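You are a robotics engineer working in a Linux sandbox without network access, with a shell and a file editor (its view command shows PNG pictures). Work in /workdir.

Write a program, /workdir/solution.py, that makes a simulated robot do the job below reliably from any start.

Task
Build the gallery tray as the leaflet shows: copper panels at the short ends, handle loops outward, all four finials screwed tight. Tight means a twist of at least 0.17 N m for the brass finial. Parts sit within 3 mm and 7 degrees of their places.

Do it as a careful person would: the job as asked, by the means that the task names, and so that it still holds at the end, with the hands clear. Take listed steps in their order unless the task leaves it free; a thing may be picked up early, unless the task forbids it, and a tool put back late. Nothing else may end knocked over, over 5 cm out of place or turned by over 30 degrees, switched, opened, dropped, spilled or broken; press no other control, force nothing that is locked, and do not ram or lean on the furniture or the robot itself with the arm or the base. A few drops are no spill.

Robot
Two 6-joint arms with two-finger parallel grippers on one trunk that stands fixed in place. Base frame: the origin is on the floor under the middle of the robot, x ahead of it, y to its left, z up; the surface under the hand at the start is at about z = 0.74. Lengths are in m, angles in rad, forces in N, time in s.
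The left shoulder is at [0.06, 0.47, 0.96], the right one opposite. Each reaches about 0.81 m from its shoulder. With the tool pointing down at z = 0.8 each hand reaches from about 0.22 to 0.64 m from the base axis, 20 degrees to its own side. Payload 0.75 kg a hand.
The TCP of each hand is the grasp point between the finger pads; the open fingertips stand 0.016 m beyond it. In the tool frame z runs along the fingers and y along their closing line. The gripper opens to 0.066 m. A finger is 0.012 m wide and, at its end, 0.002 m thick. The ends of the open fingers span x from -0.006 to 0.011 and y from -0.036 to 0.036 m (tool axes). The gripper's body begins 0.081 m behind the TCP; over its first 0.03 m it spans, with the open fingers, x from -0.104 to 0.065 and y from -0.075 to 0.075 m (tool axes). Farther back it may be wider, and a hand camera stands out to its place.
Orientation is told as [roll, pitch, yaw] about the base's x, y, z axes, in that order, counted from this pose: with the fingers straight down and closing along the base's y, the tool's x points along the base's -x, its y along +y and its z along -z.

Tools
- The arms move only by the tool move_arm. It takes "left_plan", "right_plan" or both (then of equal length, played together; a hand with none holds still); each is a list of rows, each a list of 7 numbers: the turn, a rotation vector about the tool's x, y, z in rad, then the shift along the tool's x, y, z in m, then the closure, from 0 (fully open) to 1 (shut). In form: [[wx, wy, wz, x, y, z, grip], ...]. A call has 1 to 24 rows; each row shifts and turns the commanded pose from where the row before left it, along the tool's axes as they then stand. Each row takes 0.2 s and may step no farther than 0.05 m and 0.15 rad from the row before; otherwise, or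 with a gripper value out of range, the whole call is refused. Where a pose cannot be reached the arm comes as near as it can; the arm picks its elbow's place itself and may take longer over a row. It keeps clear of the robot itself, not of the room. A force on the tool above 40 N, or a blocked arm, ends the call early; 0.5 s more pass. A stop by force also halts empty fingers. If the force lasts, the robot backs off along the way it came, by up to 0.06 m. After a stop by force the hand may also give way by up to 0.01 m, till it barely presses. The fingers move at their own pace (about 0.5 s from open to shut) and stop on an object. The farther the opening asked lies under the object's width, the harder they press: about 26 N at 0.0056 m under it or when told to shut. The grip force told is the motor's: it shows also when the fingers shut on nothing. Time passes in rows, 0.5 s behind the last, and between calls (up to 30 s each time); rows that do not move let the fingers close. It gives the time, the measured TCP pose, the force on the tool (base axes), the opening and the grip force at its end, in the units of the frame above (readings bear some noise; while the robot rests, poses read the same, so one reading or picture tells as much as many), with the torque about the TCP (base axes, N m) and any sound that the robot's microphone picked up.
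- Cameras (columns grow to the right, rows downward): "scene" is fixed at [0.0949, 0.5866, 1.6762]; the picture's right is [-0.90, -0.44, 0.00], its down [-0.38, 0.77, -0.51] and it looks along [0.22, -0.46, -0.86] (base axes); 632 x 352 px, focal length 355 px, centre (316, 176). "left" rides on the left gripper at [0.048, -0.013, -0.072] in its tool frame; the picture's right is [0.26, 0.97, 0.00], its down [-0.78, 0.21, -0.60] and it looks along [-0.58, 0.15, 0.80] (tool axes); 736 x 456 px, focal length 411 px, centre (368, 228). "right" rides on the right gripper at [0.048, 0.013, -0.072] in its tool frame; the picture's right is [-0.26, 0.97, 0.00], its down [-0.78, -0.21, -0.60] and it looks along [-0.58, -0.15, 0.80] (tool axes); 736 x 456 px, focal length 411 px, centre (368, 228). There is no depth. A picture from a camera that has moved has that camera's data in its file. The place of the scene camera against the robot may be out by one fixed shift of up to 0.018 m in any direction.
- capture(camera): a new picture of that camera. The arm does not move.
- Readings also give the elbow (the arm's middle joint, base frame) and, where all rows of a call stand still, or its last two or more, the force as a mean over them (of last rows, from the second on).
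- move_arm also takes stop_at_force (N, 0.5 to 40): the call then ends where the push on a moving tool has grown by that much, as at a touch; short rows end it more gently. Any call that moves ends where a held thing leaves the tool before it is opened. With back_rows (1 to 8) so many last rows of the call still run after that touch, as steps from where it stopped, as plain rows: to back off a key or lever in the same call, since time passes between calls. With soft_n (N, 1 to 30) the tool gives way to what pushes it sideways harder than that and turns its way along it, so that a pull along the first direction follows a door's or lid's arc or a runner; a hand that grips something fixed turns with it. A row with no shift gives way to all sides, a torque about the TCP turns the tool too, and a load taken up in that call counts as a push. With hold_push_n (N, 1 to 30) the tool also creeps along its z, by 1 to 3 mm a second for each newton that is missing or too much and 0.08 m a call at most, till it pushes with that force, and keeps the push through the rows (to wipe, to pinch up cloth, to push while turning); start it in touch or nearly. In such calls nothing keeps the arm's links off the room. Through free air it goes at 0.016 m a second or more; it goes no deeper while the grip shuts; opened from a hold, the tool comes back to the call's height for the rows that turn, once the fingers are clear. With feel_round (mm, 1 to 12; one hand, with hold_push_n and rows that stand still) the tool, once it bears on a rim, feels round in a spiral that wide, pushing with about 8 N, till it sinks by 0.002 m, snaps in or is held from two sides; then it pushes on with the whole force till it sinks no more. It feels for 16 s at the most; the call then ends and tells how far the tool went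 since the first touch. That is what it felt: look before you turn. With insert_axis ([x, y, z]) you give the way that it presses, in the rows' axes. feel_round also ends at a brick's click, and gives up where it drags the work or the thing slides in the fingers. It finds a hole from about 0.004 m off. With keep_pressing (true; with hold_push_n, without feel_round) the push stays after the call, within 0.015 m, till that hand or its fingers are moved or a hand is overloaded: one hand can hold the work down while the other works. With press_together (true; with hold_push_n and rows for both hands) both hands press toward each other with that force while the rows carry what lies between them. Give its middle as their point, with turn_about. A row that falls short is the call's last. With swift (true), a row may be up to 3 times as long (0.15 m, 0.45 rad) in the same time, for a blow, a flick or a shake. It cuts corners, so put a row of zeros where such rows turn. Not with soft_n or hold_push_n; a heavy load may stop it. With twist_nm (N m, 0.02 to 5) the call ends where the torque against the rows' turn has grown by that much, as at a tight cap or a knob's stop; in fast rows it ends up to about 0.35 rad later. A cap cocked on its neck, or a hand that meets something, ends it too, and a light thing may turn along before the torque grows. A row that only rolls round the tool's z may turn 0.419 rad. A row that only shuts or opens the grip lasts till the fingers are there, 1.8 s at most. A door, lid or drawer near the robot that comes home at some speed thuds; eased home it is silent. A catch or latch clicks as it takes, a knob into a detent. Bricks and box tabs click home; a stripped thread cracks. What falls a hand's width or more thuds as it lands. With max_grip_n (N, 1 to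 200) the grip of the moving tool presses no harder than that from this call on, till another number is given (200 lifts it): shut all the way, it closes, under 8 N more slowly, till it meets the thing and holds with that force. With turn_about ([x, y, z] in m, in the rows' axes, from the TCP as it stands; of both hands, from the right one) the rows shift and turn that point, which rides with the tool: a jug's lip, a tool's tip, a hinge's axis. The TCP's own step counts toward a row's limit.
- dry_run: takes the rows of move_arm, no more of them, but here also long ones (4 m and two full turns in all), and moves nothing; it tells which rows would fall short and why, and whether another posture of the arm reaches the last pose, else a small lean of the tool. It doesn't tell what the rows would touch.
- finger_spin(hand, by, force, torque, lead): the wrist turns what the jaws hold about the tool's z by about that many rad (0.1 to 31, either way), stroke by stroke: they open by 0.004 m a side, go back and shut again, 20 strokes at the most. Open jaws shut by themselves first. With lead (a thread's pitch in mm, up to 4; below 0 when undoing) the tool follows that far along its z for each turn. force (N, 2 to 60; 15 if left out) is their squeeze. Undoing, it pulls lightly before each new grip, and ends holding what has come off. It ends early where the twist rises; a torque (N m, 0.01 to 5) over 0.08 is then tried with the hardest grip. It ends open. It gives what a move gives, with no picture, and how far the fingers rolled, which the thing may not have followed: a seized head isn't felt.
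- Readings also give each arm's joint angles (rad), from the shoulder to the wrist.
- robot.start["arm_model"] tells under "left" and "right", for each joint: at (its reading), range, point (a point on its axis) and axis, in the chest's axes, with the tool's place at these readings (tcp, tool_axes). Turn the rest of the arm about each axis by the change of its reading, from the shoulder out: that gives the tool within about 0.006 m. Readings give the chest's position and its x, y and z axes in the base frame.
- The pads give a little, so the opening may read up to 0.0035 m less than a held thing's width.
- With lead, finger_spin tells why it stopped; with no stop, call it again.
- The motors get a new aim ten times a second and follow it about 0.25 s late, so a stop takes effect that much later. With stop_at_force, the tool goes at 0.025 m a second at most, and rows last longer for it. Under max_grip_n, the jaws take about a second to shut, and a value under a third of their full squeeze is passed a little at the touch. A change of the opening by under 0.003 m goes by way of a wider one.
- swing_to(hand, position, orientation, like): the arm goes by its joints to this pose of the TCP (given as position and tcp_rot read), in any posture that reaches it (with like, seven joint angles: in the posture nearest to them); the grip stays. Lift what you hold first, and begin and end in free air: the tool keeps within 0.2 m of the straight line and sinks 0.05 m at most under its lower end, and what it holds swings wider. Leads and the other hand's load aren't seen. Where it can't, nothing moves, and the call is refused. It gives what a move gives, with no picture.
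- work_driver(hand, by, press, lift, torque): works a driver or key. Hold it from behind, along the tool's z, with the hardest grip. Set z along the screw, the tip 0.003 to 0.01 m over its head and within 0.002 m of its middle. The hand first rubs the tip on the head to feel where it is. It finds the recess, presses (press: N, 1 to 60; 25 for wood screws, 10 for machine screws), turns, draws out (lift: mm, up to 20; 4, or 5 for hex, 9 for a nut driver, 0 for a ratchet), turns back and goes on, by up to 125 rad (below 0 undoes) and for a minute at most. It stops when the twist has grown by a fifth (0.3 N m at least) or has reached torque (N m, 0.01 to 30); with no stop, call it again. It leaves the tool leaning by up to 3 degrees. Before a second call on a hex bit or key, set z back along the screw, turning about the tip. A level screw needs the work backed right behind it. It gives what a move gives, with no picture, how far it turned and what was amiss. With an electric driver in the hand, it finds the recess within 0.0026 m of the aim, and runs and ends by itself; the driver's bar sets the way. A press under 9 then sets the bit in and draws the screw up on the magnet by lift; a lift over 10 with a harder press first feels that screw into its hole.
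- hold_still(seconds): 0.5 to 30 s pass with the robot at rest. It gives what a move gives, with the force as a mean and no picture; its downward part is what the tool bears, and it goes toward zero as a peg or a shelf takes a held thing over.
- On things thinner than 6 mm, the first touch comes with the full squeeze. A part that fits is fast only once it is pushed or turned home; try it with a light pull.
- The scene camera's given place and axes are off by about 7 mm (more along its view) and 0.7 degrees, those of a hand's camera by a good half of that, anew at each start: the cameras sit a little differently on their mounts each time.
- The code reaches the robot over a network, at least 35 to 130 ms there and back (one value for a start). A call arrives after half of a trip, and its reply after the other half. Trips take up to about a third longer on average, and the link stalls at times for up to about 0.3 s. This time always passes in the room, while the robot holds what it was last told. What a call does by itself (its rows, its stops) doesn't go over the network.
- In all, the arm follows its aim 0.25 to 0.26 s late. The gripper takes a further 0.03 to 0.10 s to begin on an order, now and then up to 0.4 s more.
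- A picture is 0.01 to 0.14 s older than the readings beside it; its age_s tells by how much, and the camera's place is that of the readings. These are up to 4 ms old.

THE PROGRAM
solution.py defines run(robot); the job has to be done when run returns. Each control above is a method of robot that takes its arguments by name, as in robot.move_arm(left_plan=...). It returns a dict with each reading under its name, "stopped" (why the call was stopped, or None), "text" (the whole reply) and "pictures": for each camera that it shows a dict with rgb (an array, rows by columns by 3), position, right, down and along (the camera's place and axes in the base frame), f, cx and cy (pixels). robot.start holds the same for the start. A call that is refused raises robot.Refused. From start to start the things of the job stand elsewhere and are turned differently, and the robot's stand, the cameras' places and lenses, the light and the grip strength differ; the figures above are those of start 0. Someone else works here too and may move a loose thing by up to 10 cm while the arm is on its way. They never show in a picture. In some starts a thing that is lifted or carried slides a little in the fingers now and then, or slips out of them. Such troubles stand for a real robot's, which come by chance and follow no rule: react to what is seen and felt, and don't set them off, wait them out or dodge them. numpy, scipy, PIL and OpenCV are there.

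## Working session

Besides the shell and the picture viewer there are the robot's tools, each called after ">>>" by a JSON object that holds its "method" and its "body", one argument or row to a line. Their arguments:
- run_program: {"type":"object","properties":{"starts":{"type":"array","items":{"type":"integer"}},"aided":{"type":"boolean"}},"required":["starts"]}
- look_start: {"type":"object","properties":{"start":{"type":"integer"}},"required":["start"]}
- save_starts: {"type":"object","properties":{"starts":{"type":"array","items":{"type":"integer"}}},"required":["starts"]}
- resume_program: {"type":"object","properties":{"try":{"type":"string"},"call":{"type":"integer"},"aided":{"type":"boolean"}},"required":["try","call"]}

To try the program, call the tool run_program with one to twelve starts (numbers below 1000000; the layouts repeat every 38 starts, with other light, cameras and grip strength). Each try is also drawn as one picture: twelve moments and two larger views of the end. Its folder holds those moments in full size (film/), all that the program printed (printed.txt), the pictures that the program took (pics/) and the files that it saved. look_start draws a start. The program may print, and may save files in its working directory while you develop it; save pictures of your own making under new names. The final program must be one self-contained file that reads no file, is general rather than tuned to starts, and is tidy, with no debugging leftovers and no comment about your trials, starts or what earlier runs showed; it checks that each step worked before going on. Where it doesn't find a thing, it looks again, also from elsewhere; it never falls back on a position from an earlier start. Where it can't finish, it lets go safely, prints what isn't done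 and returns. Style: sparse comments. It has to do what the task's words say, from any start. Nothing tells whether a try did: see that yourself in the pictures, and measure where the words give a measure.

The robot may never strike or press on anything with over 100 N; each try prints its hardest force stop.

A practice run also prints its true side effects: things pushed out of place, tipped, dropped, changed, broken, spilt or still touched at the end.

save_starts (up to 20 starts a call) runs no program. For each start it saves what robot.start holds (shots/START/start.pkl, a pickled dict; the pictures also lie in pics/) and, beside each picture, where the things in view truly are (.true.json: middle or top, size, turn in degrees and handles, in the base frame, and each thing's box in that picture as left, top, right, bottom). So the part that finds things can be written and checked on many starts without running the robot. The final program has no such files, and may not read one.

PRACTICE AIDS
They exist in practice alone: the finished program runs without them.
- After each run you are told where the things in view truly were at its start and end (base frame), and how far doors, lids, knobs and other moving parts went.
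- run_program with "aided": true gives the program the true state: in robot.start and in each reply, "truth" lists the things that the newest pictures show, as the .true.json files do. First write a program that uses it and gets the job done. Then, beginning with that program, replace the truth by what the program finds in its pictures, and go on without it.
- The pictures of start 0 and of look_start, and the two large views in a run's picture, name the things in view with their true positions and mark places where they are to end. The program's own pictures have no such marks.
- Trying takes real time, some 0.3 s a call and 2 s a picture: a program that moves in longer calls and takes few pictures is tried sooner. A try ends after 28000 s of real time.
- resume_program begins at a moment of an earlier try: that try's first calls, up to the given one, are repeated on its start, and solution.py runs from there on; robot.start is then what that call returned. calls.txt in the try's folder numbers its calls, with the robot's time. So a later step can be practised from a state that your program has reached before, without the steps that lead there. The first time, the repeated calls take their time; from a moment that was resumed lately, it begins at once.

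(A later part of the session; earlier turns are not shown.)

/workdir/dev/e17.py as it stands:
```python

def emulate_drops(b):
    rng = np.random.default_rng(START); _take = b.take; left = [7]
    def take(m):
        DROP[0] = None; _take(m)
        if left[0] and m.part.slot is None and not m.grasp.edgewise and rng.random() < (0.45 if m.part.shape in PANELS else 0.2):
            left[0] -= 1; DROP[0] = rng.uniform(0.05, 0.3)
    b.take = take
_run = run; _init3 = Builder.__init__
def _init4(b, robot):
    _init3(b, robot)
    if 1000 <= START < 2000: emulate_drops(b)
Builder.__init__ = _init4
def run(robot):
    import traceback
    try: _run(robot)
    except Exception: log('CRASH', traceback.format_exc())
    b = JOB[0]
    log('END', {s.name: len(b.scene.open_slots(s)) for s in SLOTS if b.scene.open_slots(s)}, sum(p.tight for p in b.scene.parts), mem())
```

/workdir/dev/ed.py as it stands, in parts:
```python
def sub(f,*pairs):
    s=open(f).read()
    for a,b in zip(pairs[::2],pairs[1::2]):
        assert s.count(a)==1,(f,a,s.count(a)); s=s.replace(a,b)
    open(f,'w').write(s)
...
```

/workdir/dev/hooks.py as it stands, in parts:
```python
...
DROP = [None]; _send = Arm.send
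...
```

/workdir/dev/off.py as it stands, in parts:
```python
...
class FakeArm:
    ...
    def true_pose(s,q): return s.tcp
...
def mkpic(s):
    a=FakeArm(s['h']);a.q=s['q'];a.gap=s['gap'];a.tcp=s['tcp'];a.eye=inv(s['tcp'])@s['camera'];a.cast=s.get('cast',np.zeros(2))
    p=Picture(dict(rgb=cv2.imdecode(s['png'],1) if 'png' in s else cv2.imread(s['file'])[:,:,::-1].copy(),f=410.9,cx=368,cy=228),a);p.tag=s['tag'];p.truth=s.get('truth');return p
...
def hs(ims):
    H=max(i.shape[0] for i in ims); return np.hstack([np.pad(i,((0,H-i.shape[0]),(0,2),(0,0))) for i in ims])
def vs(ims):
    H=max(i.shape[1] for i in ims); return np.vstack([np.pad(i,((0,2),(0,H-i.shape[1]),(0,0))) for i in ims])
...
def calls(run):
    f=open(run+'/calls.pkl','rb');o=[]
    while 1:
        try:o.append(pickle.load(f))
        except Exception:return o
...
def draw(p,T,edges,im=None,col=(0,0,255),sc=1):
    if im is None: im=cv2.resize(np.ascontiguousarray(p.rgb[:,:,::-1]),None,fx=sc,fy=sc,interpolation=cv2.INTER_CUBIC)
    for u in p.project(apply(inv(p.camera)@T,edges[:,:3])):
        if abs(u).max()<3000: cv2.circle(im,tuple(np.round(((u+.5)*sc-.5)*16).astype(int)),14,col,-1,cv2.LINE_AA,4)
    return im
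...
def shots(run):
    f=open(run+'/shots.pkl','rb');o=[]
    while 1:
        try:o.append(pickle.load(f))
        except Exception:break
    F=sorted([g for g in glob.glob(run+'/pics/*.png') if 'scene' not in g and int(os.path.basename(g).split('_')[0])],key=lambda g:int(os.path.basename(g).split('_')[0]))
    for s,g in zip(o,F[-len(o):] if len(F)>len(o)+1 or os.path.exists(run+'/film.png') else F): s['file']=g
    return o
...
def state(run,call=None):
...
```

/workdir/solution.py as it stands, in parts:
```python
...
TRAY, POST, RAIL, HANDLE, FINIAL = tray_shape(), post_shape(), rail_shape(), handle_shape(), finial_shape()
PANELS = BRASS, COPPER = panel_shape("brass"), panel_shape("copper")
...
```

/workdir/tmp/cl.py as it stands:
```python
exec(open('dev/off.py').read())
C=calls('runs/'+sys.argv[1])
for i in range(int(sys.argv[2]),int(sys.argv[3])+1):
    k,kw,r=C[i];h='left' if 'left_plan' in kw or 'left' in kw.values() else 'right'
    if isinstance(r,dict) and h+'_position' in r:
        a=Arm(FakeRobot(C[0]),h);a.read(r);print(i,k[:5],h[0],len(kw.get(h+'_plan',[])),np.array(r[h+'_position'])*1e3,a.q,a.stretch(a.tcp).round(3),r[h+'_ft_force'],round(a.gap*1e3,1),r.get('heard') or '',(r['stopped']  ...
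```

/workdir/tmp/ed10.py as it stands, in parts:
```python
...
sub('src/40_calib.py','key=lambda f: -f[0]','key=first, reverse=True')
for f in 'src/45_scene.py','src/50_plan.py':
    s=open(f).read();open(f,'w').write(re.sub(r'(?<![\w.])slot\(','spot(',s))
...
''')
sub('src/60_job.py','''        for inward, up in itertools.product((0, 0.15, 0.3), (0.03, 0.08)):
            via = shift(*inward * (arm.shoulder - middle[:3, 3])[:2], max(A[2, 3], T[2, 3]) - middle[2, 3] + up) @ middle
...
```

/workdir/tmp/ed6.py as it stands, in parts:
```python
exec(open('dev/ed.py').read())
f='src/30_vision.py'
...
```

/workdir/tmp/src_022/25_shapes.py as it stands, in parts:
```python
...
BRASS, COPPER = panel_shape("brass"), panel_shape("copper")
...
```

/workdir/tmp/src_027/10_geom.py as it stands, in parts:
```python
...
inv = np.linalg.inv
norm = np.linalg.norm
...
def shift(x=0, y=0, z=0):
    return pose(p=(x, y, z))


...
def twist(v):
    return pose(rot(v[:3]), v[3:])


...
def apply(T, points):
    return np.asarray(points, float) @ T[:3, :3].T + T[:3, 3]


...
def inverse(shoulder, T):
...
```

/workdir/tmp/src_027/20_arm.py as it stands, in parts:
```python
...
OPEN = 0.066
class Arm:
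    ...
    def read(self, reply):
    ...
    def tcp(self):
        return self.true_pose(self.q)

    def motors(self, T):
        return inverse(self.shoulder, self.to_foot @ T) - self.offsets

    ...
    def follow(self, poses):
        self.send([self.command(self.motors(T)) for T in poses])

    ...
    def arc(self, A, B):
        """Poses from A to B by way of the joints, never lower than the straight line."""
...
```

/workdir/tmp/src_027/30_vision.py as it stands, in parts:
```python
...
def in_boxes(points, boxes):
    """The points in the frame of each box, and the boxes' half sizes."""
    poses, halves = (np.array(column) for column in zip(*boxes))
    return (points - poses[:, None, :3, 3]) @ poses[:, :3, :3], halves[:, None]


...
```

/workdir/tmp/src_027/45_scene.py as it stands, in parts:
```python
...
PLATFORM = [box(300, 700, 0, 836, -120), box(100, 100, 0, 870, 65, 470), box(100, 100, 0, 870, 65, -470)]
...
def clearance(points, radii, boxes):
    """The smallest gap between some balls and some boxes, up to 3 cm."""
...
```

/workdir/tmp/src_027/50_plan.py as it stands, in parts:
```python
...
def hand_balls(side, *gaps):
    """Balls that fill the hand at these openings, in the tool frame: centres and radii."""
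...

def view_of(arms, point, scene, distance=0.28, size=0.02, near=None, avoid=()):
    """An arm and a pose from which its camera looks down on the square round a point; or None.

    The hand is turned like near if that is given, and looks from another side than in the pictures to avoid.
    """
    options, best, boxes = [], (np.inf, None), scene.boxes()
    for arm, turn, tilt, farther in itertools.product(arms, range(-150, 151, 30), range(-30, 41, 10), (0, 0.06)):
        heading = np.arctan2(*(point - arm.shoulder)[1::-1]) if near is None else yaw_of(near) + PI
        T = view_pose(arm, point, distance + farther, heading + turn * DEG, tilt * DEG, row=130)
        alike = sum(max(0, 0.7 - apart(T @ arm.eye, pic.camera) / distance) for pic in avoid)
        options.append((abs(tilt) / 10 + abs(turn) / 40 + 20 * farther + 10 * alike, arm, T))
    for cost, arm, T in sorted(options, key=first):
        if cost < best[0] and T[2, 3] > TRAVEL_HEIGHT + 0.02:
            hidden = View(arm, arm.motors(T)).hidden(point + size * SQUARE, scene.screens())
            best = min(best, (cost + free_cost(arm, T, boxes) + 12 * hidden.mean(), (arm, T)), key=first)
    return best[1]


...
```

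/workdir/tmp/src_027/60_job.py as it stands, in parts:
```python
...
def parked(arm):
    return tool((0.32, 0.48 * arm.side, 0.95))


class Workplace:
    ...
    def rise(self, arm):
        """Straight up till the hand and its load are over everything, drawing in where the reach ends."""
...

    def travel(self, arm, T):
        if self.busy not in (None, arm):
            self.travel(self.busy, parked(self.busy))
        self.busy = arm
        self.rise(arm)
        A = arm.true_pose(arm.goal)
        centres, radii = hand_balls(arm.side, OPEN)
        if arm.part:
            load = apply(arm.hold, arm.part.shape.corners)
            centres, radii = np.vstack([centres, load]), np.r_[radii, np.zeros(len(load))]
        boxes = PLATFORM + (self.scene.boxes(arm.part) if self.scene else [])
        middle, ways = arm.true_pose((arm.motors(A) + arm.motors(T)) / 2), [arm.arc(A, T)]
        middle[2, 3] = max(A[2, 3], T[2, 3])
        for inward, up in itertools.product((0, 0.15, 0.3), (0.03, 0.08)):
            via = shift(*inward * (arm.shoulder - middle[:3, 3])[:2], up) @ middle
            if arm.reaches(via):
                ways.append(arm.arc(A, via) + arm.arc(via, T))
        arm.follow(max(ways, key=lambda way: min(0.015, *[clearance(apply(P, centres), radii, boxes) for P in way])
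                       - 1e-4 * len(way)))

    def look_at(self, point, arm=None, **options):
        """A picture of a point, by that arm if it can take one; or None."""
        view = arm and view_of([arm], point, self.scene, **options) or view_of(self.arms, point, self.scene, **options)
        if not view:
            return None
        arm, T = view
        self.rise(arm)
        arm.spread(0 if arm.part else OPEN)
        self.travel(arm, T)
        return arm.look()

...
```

```bash
cd /workdir; export OMP_NUM_THREADS=1; cat > tmp/h1.py <<'EOF'
exec(open('dev/off.py').read())
run='027_start1121'
C=calls('runs/'+run);b=state(run,503);a=b.arms[1];sc=b.scene
print(sc.leaflet[0][:3,3],sc.leaflet[1])
a.read(C[512][2]);aim=a.reading
cen,rad=hand_balls(a.side,OPEN)
for row in C[513][1]['right_plan']:
    aim=aim@twist(np.array(row[:6]));q=inverse(a.shoulder,aim);T=a.true_pose(q)
    P=apply(T,cen);l,h=in_boxes(P,[sc.leaflet]);d=(norm(np.maximum(np.abs(l)-h,0),axis=2)-rad)[0]
    print(T[:3,3]*1e3,q,round(d.min()*1e3,1),cen[d.argmin()]*1e3,P[d.argmin()]*1e3)
print(C[513][2]['text'][:300])
S=shots('runs/'+run)
ims=[]
for s in S:
    if 505<s['call']<520:
        p=mkpic(s);T,h=sc.leaflet;u=np.linspace(-1,1,60)
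        E=np.vstack([np.c_[u*0-1,u,u*0-1],np.c_[u*0-1,u,u*0+1],np.c_[u*0-1,u*0+1,u],np.c_[u*0-1,u*0-1,u]])*h
        E=E[apply(inv(p.camera)@T,E)[:,2]>0.02]
        ims.append(cv2.resize(draw(p,T,E),None,fx=.7,fy=.7,interpolation=cv2.INTER_AREA));print(s['call'],s['h'])
ims=ims[:4]
cv2.imwrite('tmp/a.png',vs([hs(ims[:2]),hs(ims[2:])]))
EOF
python3 tmp/h1.py
```

```text
[0.72 0.06 0.82] [0.1  0.21 0.15]
[ 353.7  -457.01  953.16] [ 0.02 -0.17  2.13  0.04  1.15 -0.09] 378.4 [ -95.    0. -118.] [ 443.96 -450.28 1074.64]
[ 381.81 -432.98  956.51] [ 0.09 -0.1   2.05  0.04  1.13 -0.09] 345.3 [ -95.    0. -118.] [ 466.66 -420.47 1081.38]
[ 406.17 -406.63  958.74] [ 0.16 -0.04  1.97  0.04  1.1  -0.08] 313.3 [ -95.    0. -118.] [ 485.5  -389.38 1086.64]
[ 427.98 -376.66  960.08] [ 0.23  0.02  1.89  0.04  1.08 -0.08] 281.2 [ -95.    0. -118.] [ 501.5  -355.58 1090.85]
[ 445.76 -345.7   960.55] [ 0.29  0.08  1.82  0.04  1.06 -0.07] 252.2 [ -95.    0. -118.] [ 513.63 -321.73 1093.85]
[ 460.64 -312.27  960.26] [ 0.35  0.14  1.75  0.04  1.04 -0.07] 225.4 [ -95.    0. -118.] [ 522.71 -286.07 1095.94]
[ 472.31 -276.66  959.24] [ 0.42  0.2   1.68  0.04  1.02 -0.06] 202.8 [ -95.    0. -118.] [ 528.53 -248.9  1097.14]
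[ 480.09 -241.76  957.64] [ 0.48  0.25  1.61  0.04  1.   -0.06] 187.3 [ -95.    0. -118.] [ 530.84 -213.15 1097.47]
[ 484.67 -205.55  955.43] [ 0.54  0.31  1.54  0.04  0.98 -0.05] 167.3 [ -1.5 -34.   15.7] [ 507.99 -231.16  941.11]
[ 485.91 -168.34  952.64] [ 0.6   0.36  1.47  0.04  0.96 -0.05] 147.5 [ -1.5 -34.   15.7] [ 510.98 -192.34  938.49]
[ 483.96 -133.19  949.55] [ 0.65  0.41  1.41  0.04  0.94 -0.04] 139.2 [ -1.5 -34.   15.7] [ 510.55 -155.59  935.55]
[478.96 -97.73 945.99] [ 0.71  0.46  1.35  0.04  0.93 -0.04] 140.2 [ -1.5 -34.   15.7] [ 506.96 -118.45  932.16]
[470.86 -62.26 941.99] [ 0.76  0.51  1.28  0.04  0.91 -0.04] 144.2 [ -1.5 -34.   15.7] [500.17 -81.2  928.32]
[459.65 -27.05 937.57] [ 0.82  0.56  1.22  0.04  0.89 -0.03] 150.7 [ -1.5 -34.   15.7] [490.16 -44.13 924.07]
[445.34   7.61 932.74] [ 0.88  0.61  1.16  0.04  0.87 -0.03] 159.8 [ -1.5 -34.   15.7] [476.92  -7.55 919.42]
[429.41  38.87 927.95] [ 0.93  0.66  1.1   0.04  0.86 -0.02] 170.6 [ -1.5 -34.   15.7] [461.88  25.54 914.8 ]
[414.19  64.21 923.73] [ 0.97  0.7   1.05  0.04  0.84 -0.02] 181.1 [ -1.5 -34.   15.7] [447.31  52.45 910.72]
time: 849.7
left_position: [0.3206, 0.4742, 0.9511]
left_tcp_rot: [-0.068, -0.014, 0.051]
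left_ft_force: [1.9, -0.4, -0.4]
left_torque: [-0.07, -0.01, 0.0]
left_finger_gap: 0.0657
left_grasp_force: 0.1
left_joint angles: [-0.068, -0.258, 0.0, 2.224, 0.073, 1.166, -0.047]
left_elbow: [0.0409, 0.4692,
507 left
509 left
511 left
516 right
519 left
```

View /workdir/tmp/a.png

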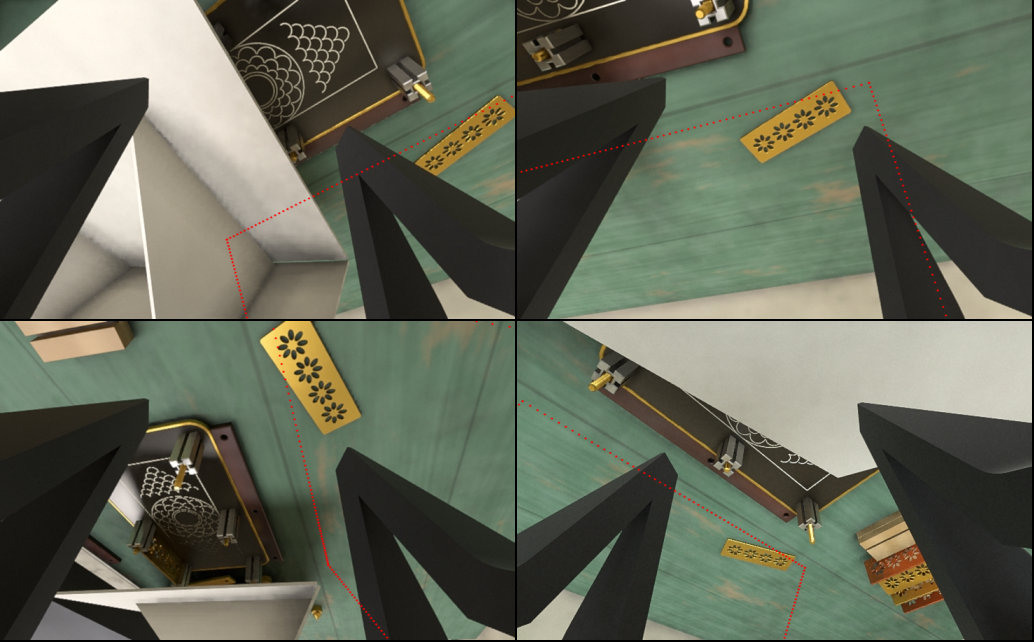

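```bash
cd /workdir; export OMP_NUM_THREADS=1; python3 tmp/cl.py 027_start1121 488 499; cat > tmp/h1.py <<'EOF'
exec(open('dev/off.py').read())
run='027_start1121'
C=calls('runs/'+run);b=state(run,501);a=b.arms[0];sc=b.scene
for c in (503,506):
  a.read(C[c-1][2]);aim=a.reading
  cen,rad=hand_balls(a.side,OPEN)
  for row in C[c][1]['left_plan'][:12]:
    aim=aim@twist(np.array(row[:6]));q=inverse(a.shoulder,aim);T=a.true_pose(q)
    P=apply(T,cen);l,h=in_boxes(P,[sc.leaflet]);d=(norm(np.maximum(np.abs(l)-h,0),axis=2)-rad)[0]
    print(c,(T[:3,3]*1e3).round(),round(d.min()*1e3,1),cen[d.argmin()]*1e3,(P[d.argmin()]*1e3).round())
for i in range(486,512): 
    if C[i][2].get('heard'): print(i,C[i][2]['heard'])
S=shots('runs/'+run)
ims=[]
for s in S:
    if 487<s['call']<505 or 355<s['call']<365:
        p=mkpic(s);T,h=sc.leaflet;u=np.linspace(-1,1,60)
        E=np.vstack([np.c_[u*0-1,u,u*0-1],np.c_[u*0-1,u,u*0+1],np.c_[u*0-1,u*0+1,u],np.c_[u*0-1,u*0-1,u]])*h
        E=E[apply(inv(p.camera)@T,E)[:,2]>0.02]
        ims.append(cv2.resize(draw(p,T,E),None,fx=.55,fy=.55,interpolation=cv2.INTER_AREA));print(s['call'],s['h'])
ims=ims[:6]
cv2.imwrite('tmp/a.png',vs([hs(ims[:3]),hs(ims[3:])]))
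EOF
python3 tmp/h1.py
```

```text
488 move_ l 7 [323.6 -18.7 866. ] [-1.05  0.81  0.96 -0.07  1.36  0.53] 0.562 [0.6, -0.9, -1.3] 21.3  
489 move_ l 2 [326.6  34.9 909.7] [-0.99  0.58  1.22 -0.07  1.32  0.58] 0.528 [1.5, -4.5, 0.1] 66.1  
491 move_ l 24 [527.3 240.  914.4] [-0.4   0.54  1.29 -0.16  1.19 -1.73] 0.517 [-3.3, 1.2, 0.3] 66.1  
492 move_ l 8 [611.  320.1 881.5] [-0.21  0.74  1.06 -0.18  1.19 -2.51] 0.551 [-3.8, 0.3, -0.3] 66.1  
494 move_ l 2 [591.4 324.6 867.6] [-0.23  0.79  0.99 -0.12  1.35 -2.54] 0.559 [-2.6, 1.5, -0.1] 49.0  
495 swing l 0 [591.1 324.8 867.6] [-0.23  0.79  0.99 -0.11  1.36 -2.55] 0.559 [-3.5, -0.2, -0.3] 49.0  
496 move_ l 5 [589.6 327.  784.3] [-0.22  0.91  1.06 -0.12  1.19 -2.53] 0.551 [-1.0, 0.6, 0.8] 49.0  
497 move_ l 1 [590.7 326.8 776.8] [-0.22  0.92  1.06 -0.12  1.17 -2.53] 0.55 [-1.3, -0.8, 1.4] 49.0  
499 move_ l 1 [591.4 326.3 771.5] [-0.22  0.93  1.06 -0.12  1.15 -2.53] 0.55 [1.2, -0.2, 0.9] 49.0  
503 [580. 309. 855.] 28.4 [ 53. -15. -80.] [626. 281. 935.]
503 [573. 291. 857.] 24.6 [  8.  -34.   15.7] [605. 298. 839.]
503 [565. 273. 860.] 15.6 [  8.  -34.   15.7] [599. 276. 842.]
503 [557. 255. 863.] 22.8 [ 12.  -48.5 -38. ] [609. 264. 896.]
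503 [548. 236. 865.] 32.2 [ 12.  -48.5 -38. ] [600. 241. 900.]
503 [538. 218. 868.] 41.9 [ -2.  -48.5 -38. ] [589. 231. 900.]
503 [528. 200. 871.] 50.7 [-26. -62. -87.] [599. 245. 942.]
503 [517. 182. 874.] 58.6 [-26. -62. -87.] [591. 223. 944.]
503 [506. 165. 877.] 67.8 [-26. -62. -87.] [582. 202. 947.]
503 [495. 149. 880.] 78.2 [-26. -62. -87.] [572. 181. 951.]
503 [483. 133. 883.] 89.8 [-26. -62. -87.] [561. 161. 955.]
503 [471. 118. 886.] 91.9 [ -95.    0. -118.] [541. 239. 946.]
506 [507. 171. 892.] 78.1 [-25.  -47.5 -40. ] [563. 191. 922.]
506 [498. 164. 895.] 88.0 [-25.  -47.5 -40. ] [555. 178. 928.]
506 [489. 157. 899.] 98.6 [-25.  -47.5 -40. ] [546. 164. 933.]
506 [480. 151. 902.] 107.3 [ -95.    0. -118.] [548. 254. 990.]
506 [470. 145. 906.] 111.3 [ -95.    0. -118.] [547. 239. 996.]
506 [461. 139. 909.] 116.1 [ -95.    0. -118.] [ 546.  223. 1003.]
506 [451. 134. 913.] 122.0 [ -95.    0. -118.] [ 543.  207. 1009.]
506 [442. 129. 917.] 128.8 [ -95.    0. -118.] [ 538.  191. 1016.]
506 [433. 124. 920.] 136.8 [ -95.    0. -118.] [ 533.  174. 1022.]
506 [423. 119. 924.] 145.8 [ -95.    0. -118.] [ 526.  157. 1028.]
506 [414. 115. 927.] 155.8 [ -95.    0. -118.] [ 518.  141. 1034.]
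506 [405. 111. 931.] 167.0 [ -95.    0. -118.] [ 509.  124. 1040.]
356 left
358 left
360 left
363 left
490 left
493 left
498 left
```

View /workdir/tmp/a.png

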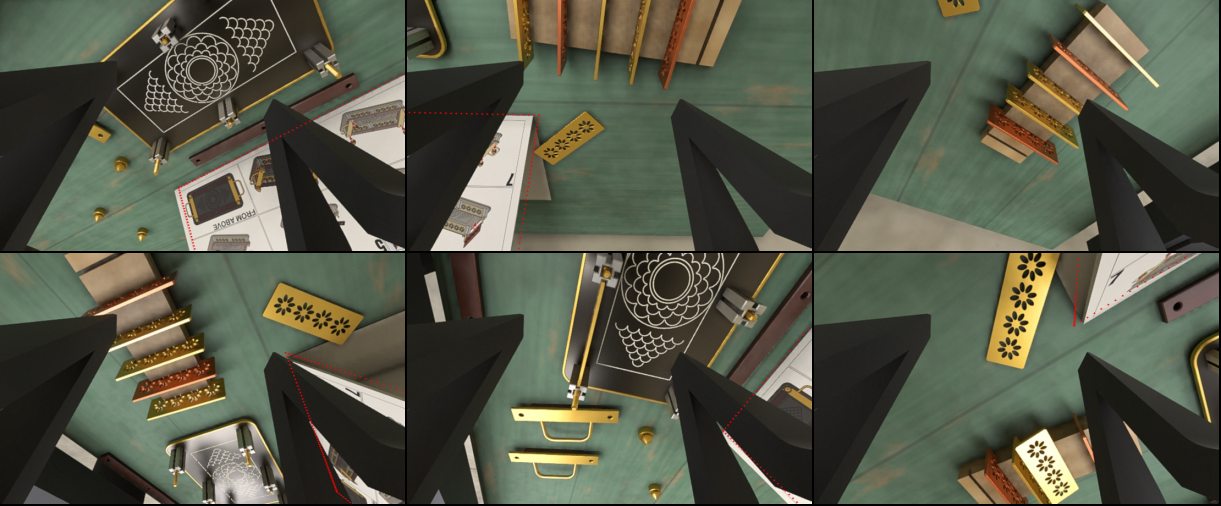

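```bash
cd /workdir; export OMP_NUM_THREADS=1; cat dev/ed.py; grep -n "class Shape" -A48 src/25_shapes.py | head -80; cat > tmp/e.py <<'EOF'
exec(open('dev/ed.py').read())
s=open('src/60_job.py').read()
a=s.index("    def travel(");b=s.index("    def look_at(")
s=s[:a]+'''    def travel(self, arm, T):
        if self.busy not in (None, arm):
            self.travel(self.busy, parked(self.busy))
        self.busy = arm
        self.rise(arm)
        boxes = PLATFORM + (self.scene.boxes(arm.part) if self.scene else [])
        arm.follow(clear_way(arm, arm.true_pose(arm.goal), T, boxes))

'''+s[b:]
open('src/60_job.py','w').write(s)
s=open('src/50_plan.py').read()
s=s.replace('''def view_of(''','''def clear_way(arm, A, B, boxes):
    """Poses from A to B that keep the hand and its load well off the boxes."""
    centres, radii = hand_balls(arm.side, OPEN)
    if arm.part:
        load = apply(arm.hold, np.vstack([arm.part.shape.corners, arm.part.shape.edges[::4, :3]]))
        centres, radii = np.vstack([centres, load]), np.r_[radii, np.zeros(len(load))]
    middle = arm.true_pose((arm.motors(A) + arm.motors(B)) / 2)
    middle[2, 3] = max(A[2, 3], B[2, 3])
    detours = [([], 0, 0), *itertools.product([[middle]], (0, 0.15, 0.3), (0.03, 0.08)),
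               *itertools.product([[A], [B], [A, B]], (0.15, 0.3), [0.02])]
    ways = []
    for poses, inward, up in detours:
        vias = [shift(*inward * (arm.shoulder - P[:3, 3])[:2], up) @ P for P in poses]
        if all(map(arm.reaches, vias)):
            way = [P for leg in zip([A, *vias], [*vias, B]) for P in arm.arc(*leg)]
            risk = sum(max(0, 1 - clearance(apply(P, centres), radii, boxes) / 0.02) ** 4 for P in way[:-1])
            ways.append((risk + 0.003 * len(way), way))
            if risk < 0.003:
                break
    return min(ways, key=first)[1]


def view_of(''',1)
open('src/50_plan.py','w').write(s)
EOF
python3 tmp/e.py; cat > tmp/h1.py <<'EOF'
exec(open('dev/off.py').read())
run='027_start1121'
C=calls('runs/'+run);b=state(run,501);a=b.arms[0];sc=b.scene
a.read(C[501][2]);p=min(sc.parts,key=lambda p:norm(p.middle-a.tcp[:3,3]));a.part=p;a.hold=inv(a.tcp)@p.pose
a.read(C[502][2]);aim=a.reading;A=a.tcp;old=[]
for row in C[503][1]['left_plan']:
    aim=aim@twist(np.array(row[:6]));old.append(a.true_pose(inverse(a.shoulder,aim)))
for way in old,clear_way(a,A,old[-1],PLATFORM+sc.boxes(p)):
    print([round(clearance(apply(P@a.hold,p.shape.edges[:,:3]),0,[sc.leaflet])*1e3) for P in way])
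EOF
python3 tmp/h1.py
```

```text
def sub(f,*pairs):
    s=open(f).read()
    for a,b in zip(pairs[::2],pairs[1::2]):
        assert s.count(a)==1,(f,a,s.count(a)); s=s.replace(a,b)
    open(f,'w').write(s)
def cut(f,a,b,new):
    s=open(f).read();i=s.index(a);j=s.index(b,i+1) if b else len(s);open(f,'w').write(s[:i]+new+s[j:])
73:class Shape:
74-    """Edges to fit, points that show its colour, boxes that it fills, and the poses in which it looks the same."""
75-
76-    def __init__(self, name, colour, edges, marks, boxes, turns=2, height=None):
77-        self.name, self.colour, self.edges, self.marks, self.boxes = name, colour, edges, marks, boxes
78-        self.sharp_edges = edges[edges[:, 12] == 0]
79-        self.alike = [flat(0, 0, 0, 2 * PI * k / turns) for k in range(turns)]
80-        if height:
81-            self.alike += [S @ upside_down(height) for S in self.alike]
82-        self.corners = np.vstack([apply(T, CUBE * half) for T, half in boxes])
83-        self.middle = (self.corners.max(0) + self.corners.min(0)) / 2
84-        self.half = self.corners.max(0) - self.middle
85-
86-    def solid(self, T):
87-        return [(T @ B, half) for B, half in self.boxes]
88-
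89-    def heights(self, T):
90-        z = apply(T, self.corners)[:, 2]
91-        return z.min(), z.max()
92-
93-    def coloured(self, poses):
94-        """Which marks show the colour. Steel does so only on top; its sides mirror the table."""
95-        up = poses[..., 2, :3] @ np.trunc((self.marks - self.middle) / self.half * 1.01).T
96-        return (up > up.max(-1, keepdims=True) - 0.01) | (self.colour != "steel")
97-
98-    def marks_at(self, T):
99-        return self.marks[self.coloured(T)]
100-
101-
102-def post_shape():
103-    end = [segment((4.4, -3.5, 40), (4.4, 3.5, 40), step=1.5), segment((5.4, -2, 40), (5.4, 2, 40), step=2)]
104-    sides = [segment((10, 10, 2), (10, 10, 38), (X, Y), 4)]
105-    for s in (1, -1):
106-        end += [segment((9.4, s * 3, 40), (9.4, s * 9, 40), (Z, X), 1.5),
107-                segment((6, s * 2.7, 40), (9, s * 2.7, 40), step=1.5)]
108-        sides.append(segment((10, s * 2.1, 2), (10, s * 2.1, 38), (X, X), 5))
109-    edges = around(4, both_ways_up(40, *end), *sides)
110-    side = grid((-10, 10), (-6, 6), (4, 15, 25, 36))
111-    marks = np.vstack([grid((-7, -4.8, 4.8, 7), (-6.5, 6.5), (0, 40)), side, side[:, [1, 0, 2]]])
112-    return Shape("post", "steel", edges, marks, [box(10, 10, 0, 40)], 4, 40)
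113-
114-
115-def panel_shape(metal):
116-    marks = np.vstack([grid(range(-52, 53, 13), [0], [36]), grid((-52, 52), [0], (4, 14, 25))])
117-    return Shape(metal + " panel", metal, slab(56, 1.5, 0, 39), marks, [box(56, 1.5, 0, 39)], 2, 39)
118-
119-
120-def rail_shape():
121-    holes = [ring((x, 0, z), r, step=2) for x in (-125, 0, 125) for r, z in ((4.5, 9), (3.5, 8))]
[0, 0, 11, 27, 30, 30, 30, 30, 30, 30, 30, 30, 30, 30, 30, 30, 30, 30, 30, 30, 30]
[13, 30, 30, 30, 30, 30, 30, 30, 30, 30, 30, 30, 30, 30, 30, 30, 30, 30, 30, 30, 30, 30, 30, 30]
```

```bash
cd /workdir; export OMP_NUM_THREADS=1; python3 - <<'EOF'
exec(open('dev/ed.py').read())
sub('dev/e17.py',"left = [7]","left = {POST: 2, BRASS: 2, COPPER: 1, RAIL: 1, HANDLE: 2, FINIAL: 2}",
"if left[0] and","if left[m.part.shape] and","(0.45 if m.part.shape in PANELS else 0.2)","(0.3 if m.part.shape is POST else 0.5)","left[0] -= 1; DROP[0] = rng.uniform(0.05, 0.3)","left[m.part.shape] -= 1; DROP[0] = rng.uniform(0.04, 0.4)")
EOF
cat tmp/p3.py | head -30; timeout 500 python3 dev/mock.py 3 2>&1 | tail -5; cat src/*.py dev/hooks.py dev/e17.py > solution.py;  rm -rf tmp/src_028; cp -r src tmp/src_028
```

```text
exec(open('dev/paper.py').read())
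def log_move(b,m):
    if isinstance(m,Move) and m.slot is None and m.part.shape not in PANELS: o.append('%s %.1f t%d %s%s'%(m.part.shape.name[:1],m.cost,m.grasp.tilt,(m.place()[:2,3]*1e3).astype(int),'T'*bool(b.scene.over_tray(m.place()[:3,3]))))
for n in eval(sys.argv[1]):
    b=synth(n);sc=b.scene;o.clear()
    for sh in SLOTS: finish(b,sh)
    print(n,(sc.tray[:2,3]*1e3).astype(int),'; '.join(o),flush=True)
post 0.4 l t0; post 0.4 l t0; post 0.5 l t-10; post 0.6 l t10; post 0.9 l t20; post> 3.6 l t0; post 0.4 r t0; bras 1.1 l t-30; bras 0.1 l t0; bras 0.1 l t0; bras 0.1 l t0; copp> 3.6 l t0; copp 0.5 r t-10; copp 0.1 l t0; rail 0.7 r t15; PULL [44.75 -4.7  -0.  ] rail 1.1099913183111743 left
rail 4.5 slide r [ 60 -40] @207,53; rail 0.5 r t0; hand 0.2 r t0; hand> 5.2 r t0; hand 0.7 l t0; fini 0.5 r t0; fini 1.1 r t0; fini> 5.3 r t30; fini 0.5 l t0; fini> 4.8 r t15; fini 0.8 l t0; 
calls 729 rows 3642 pics 159 [True, True, True, True]
```

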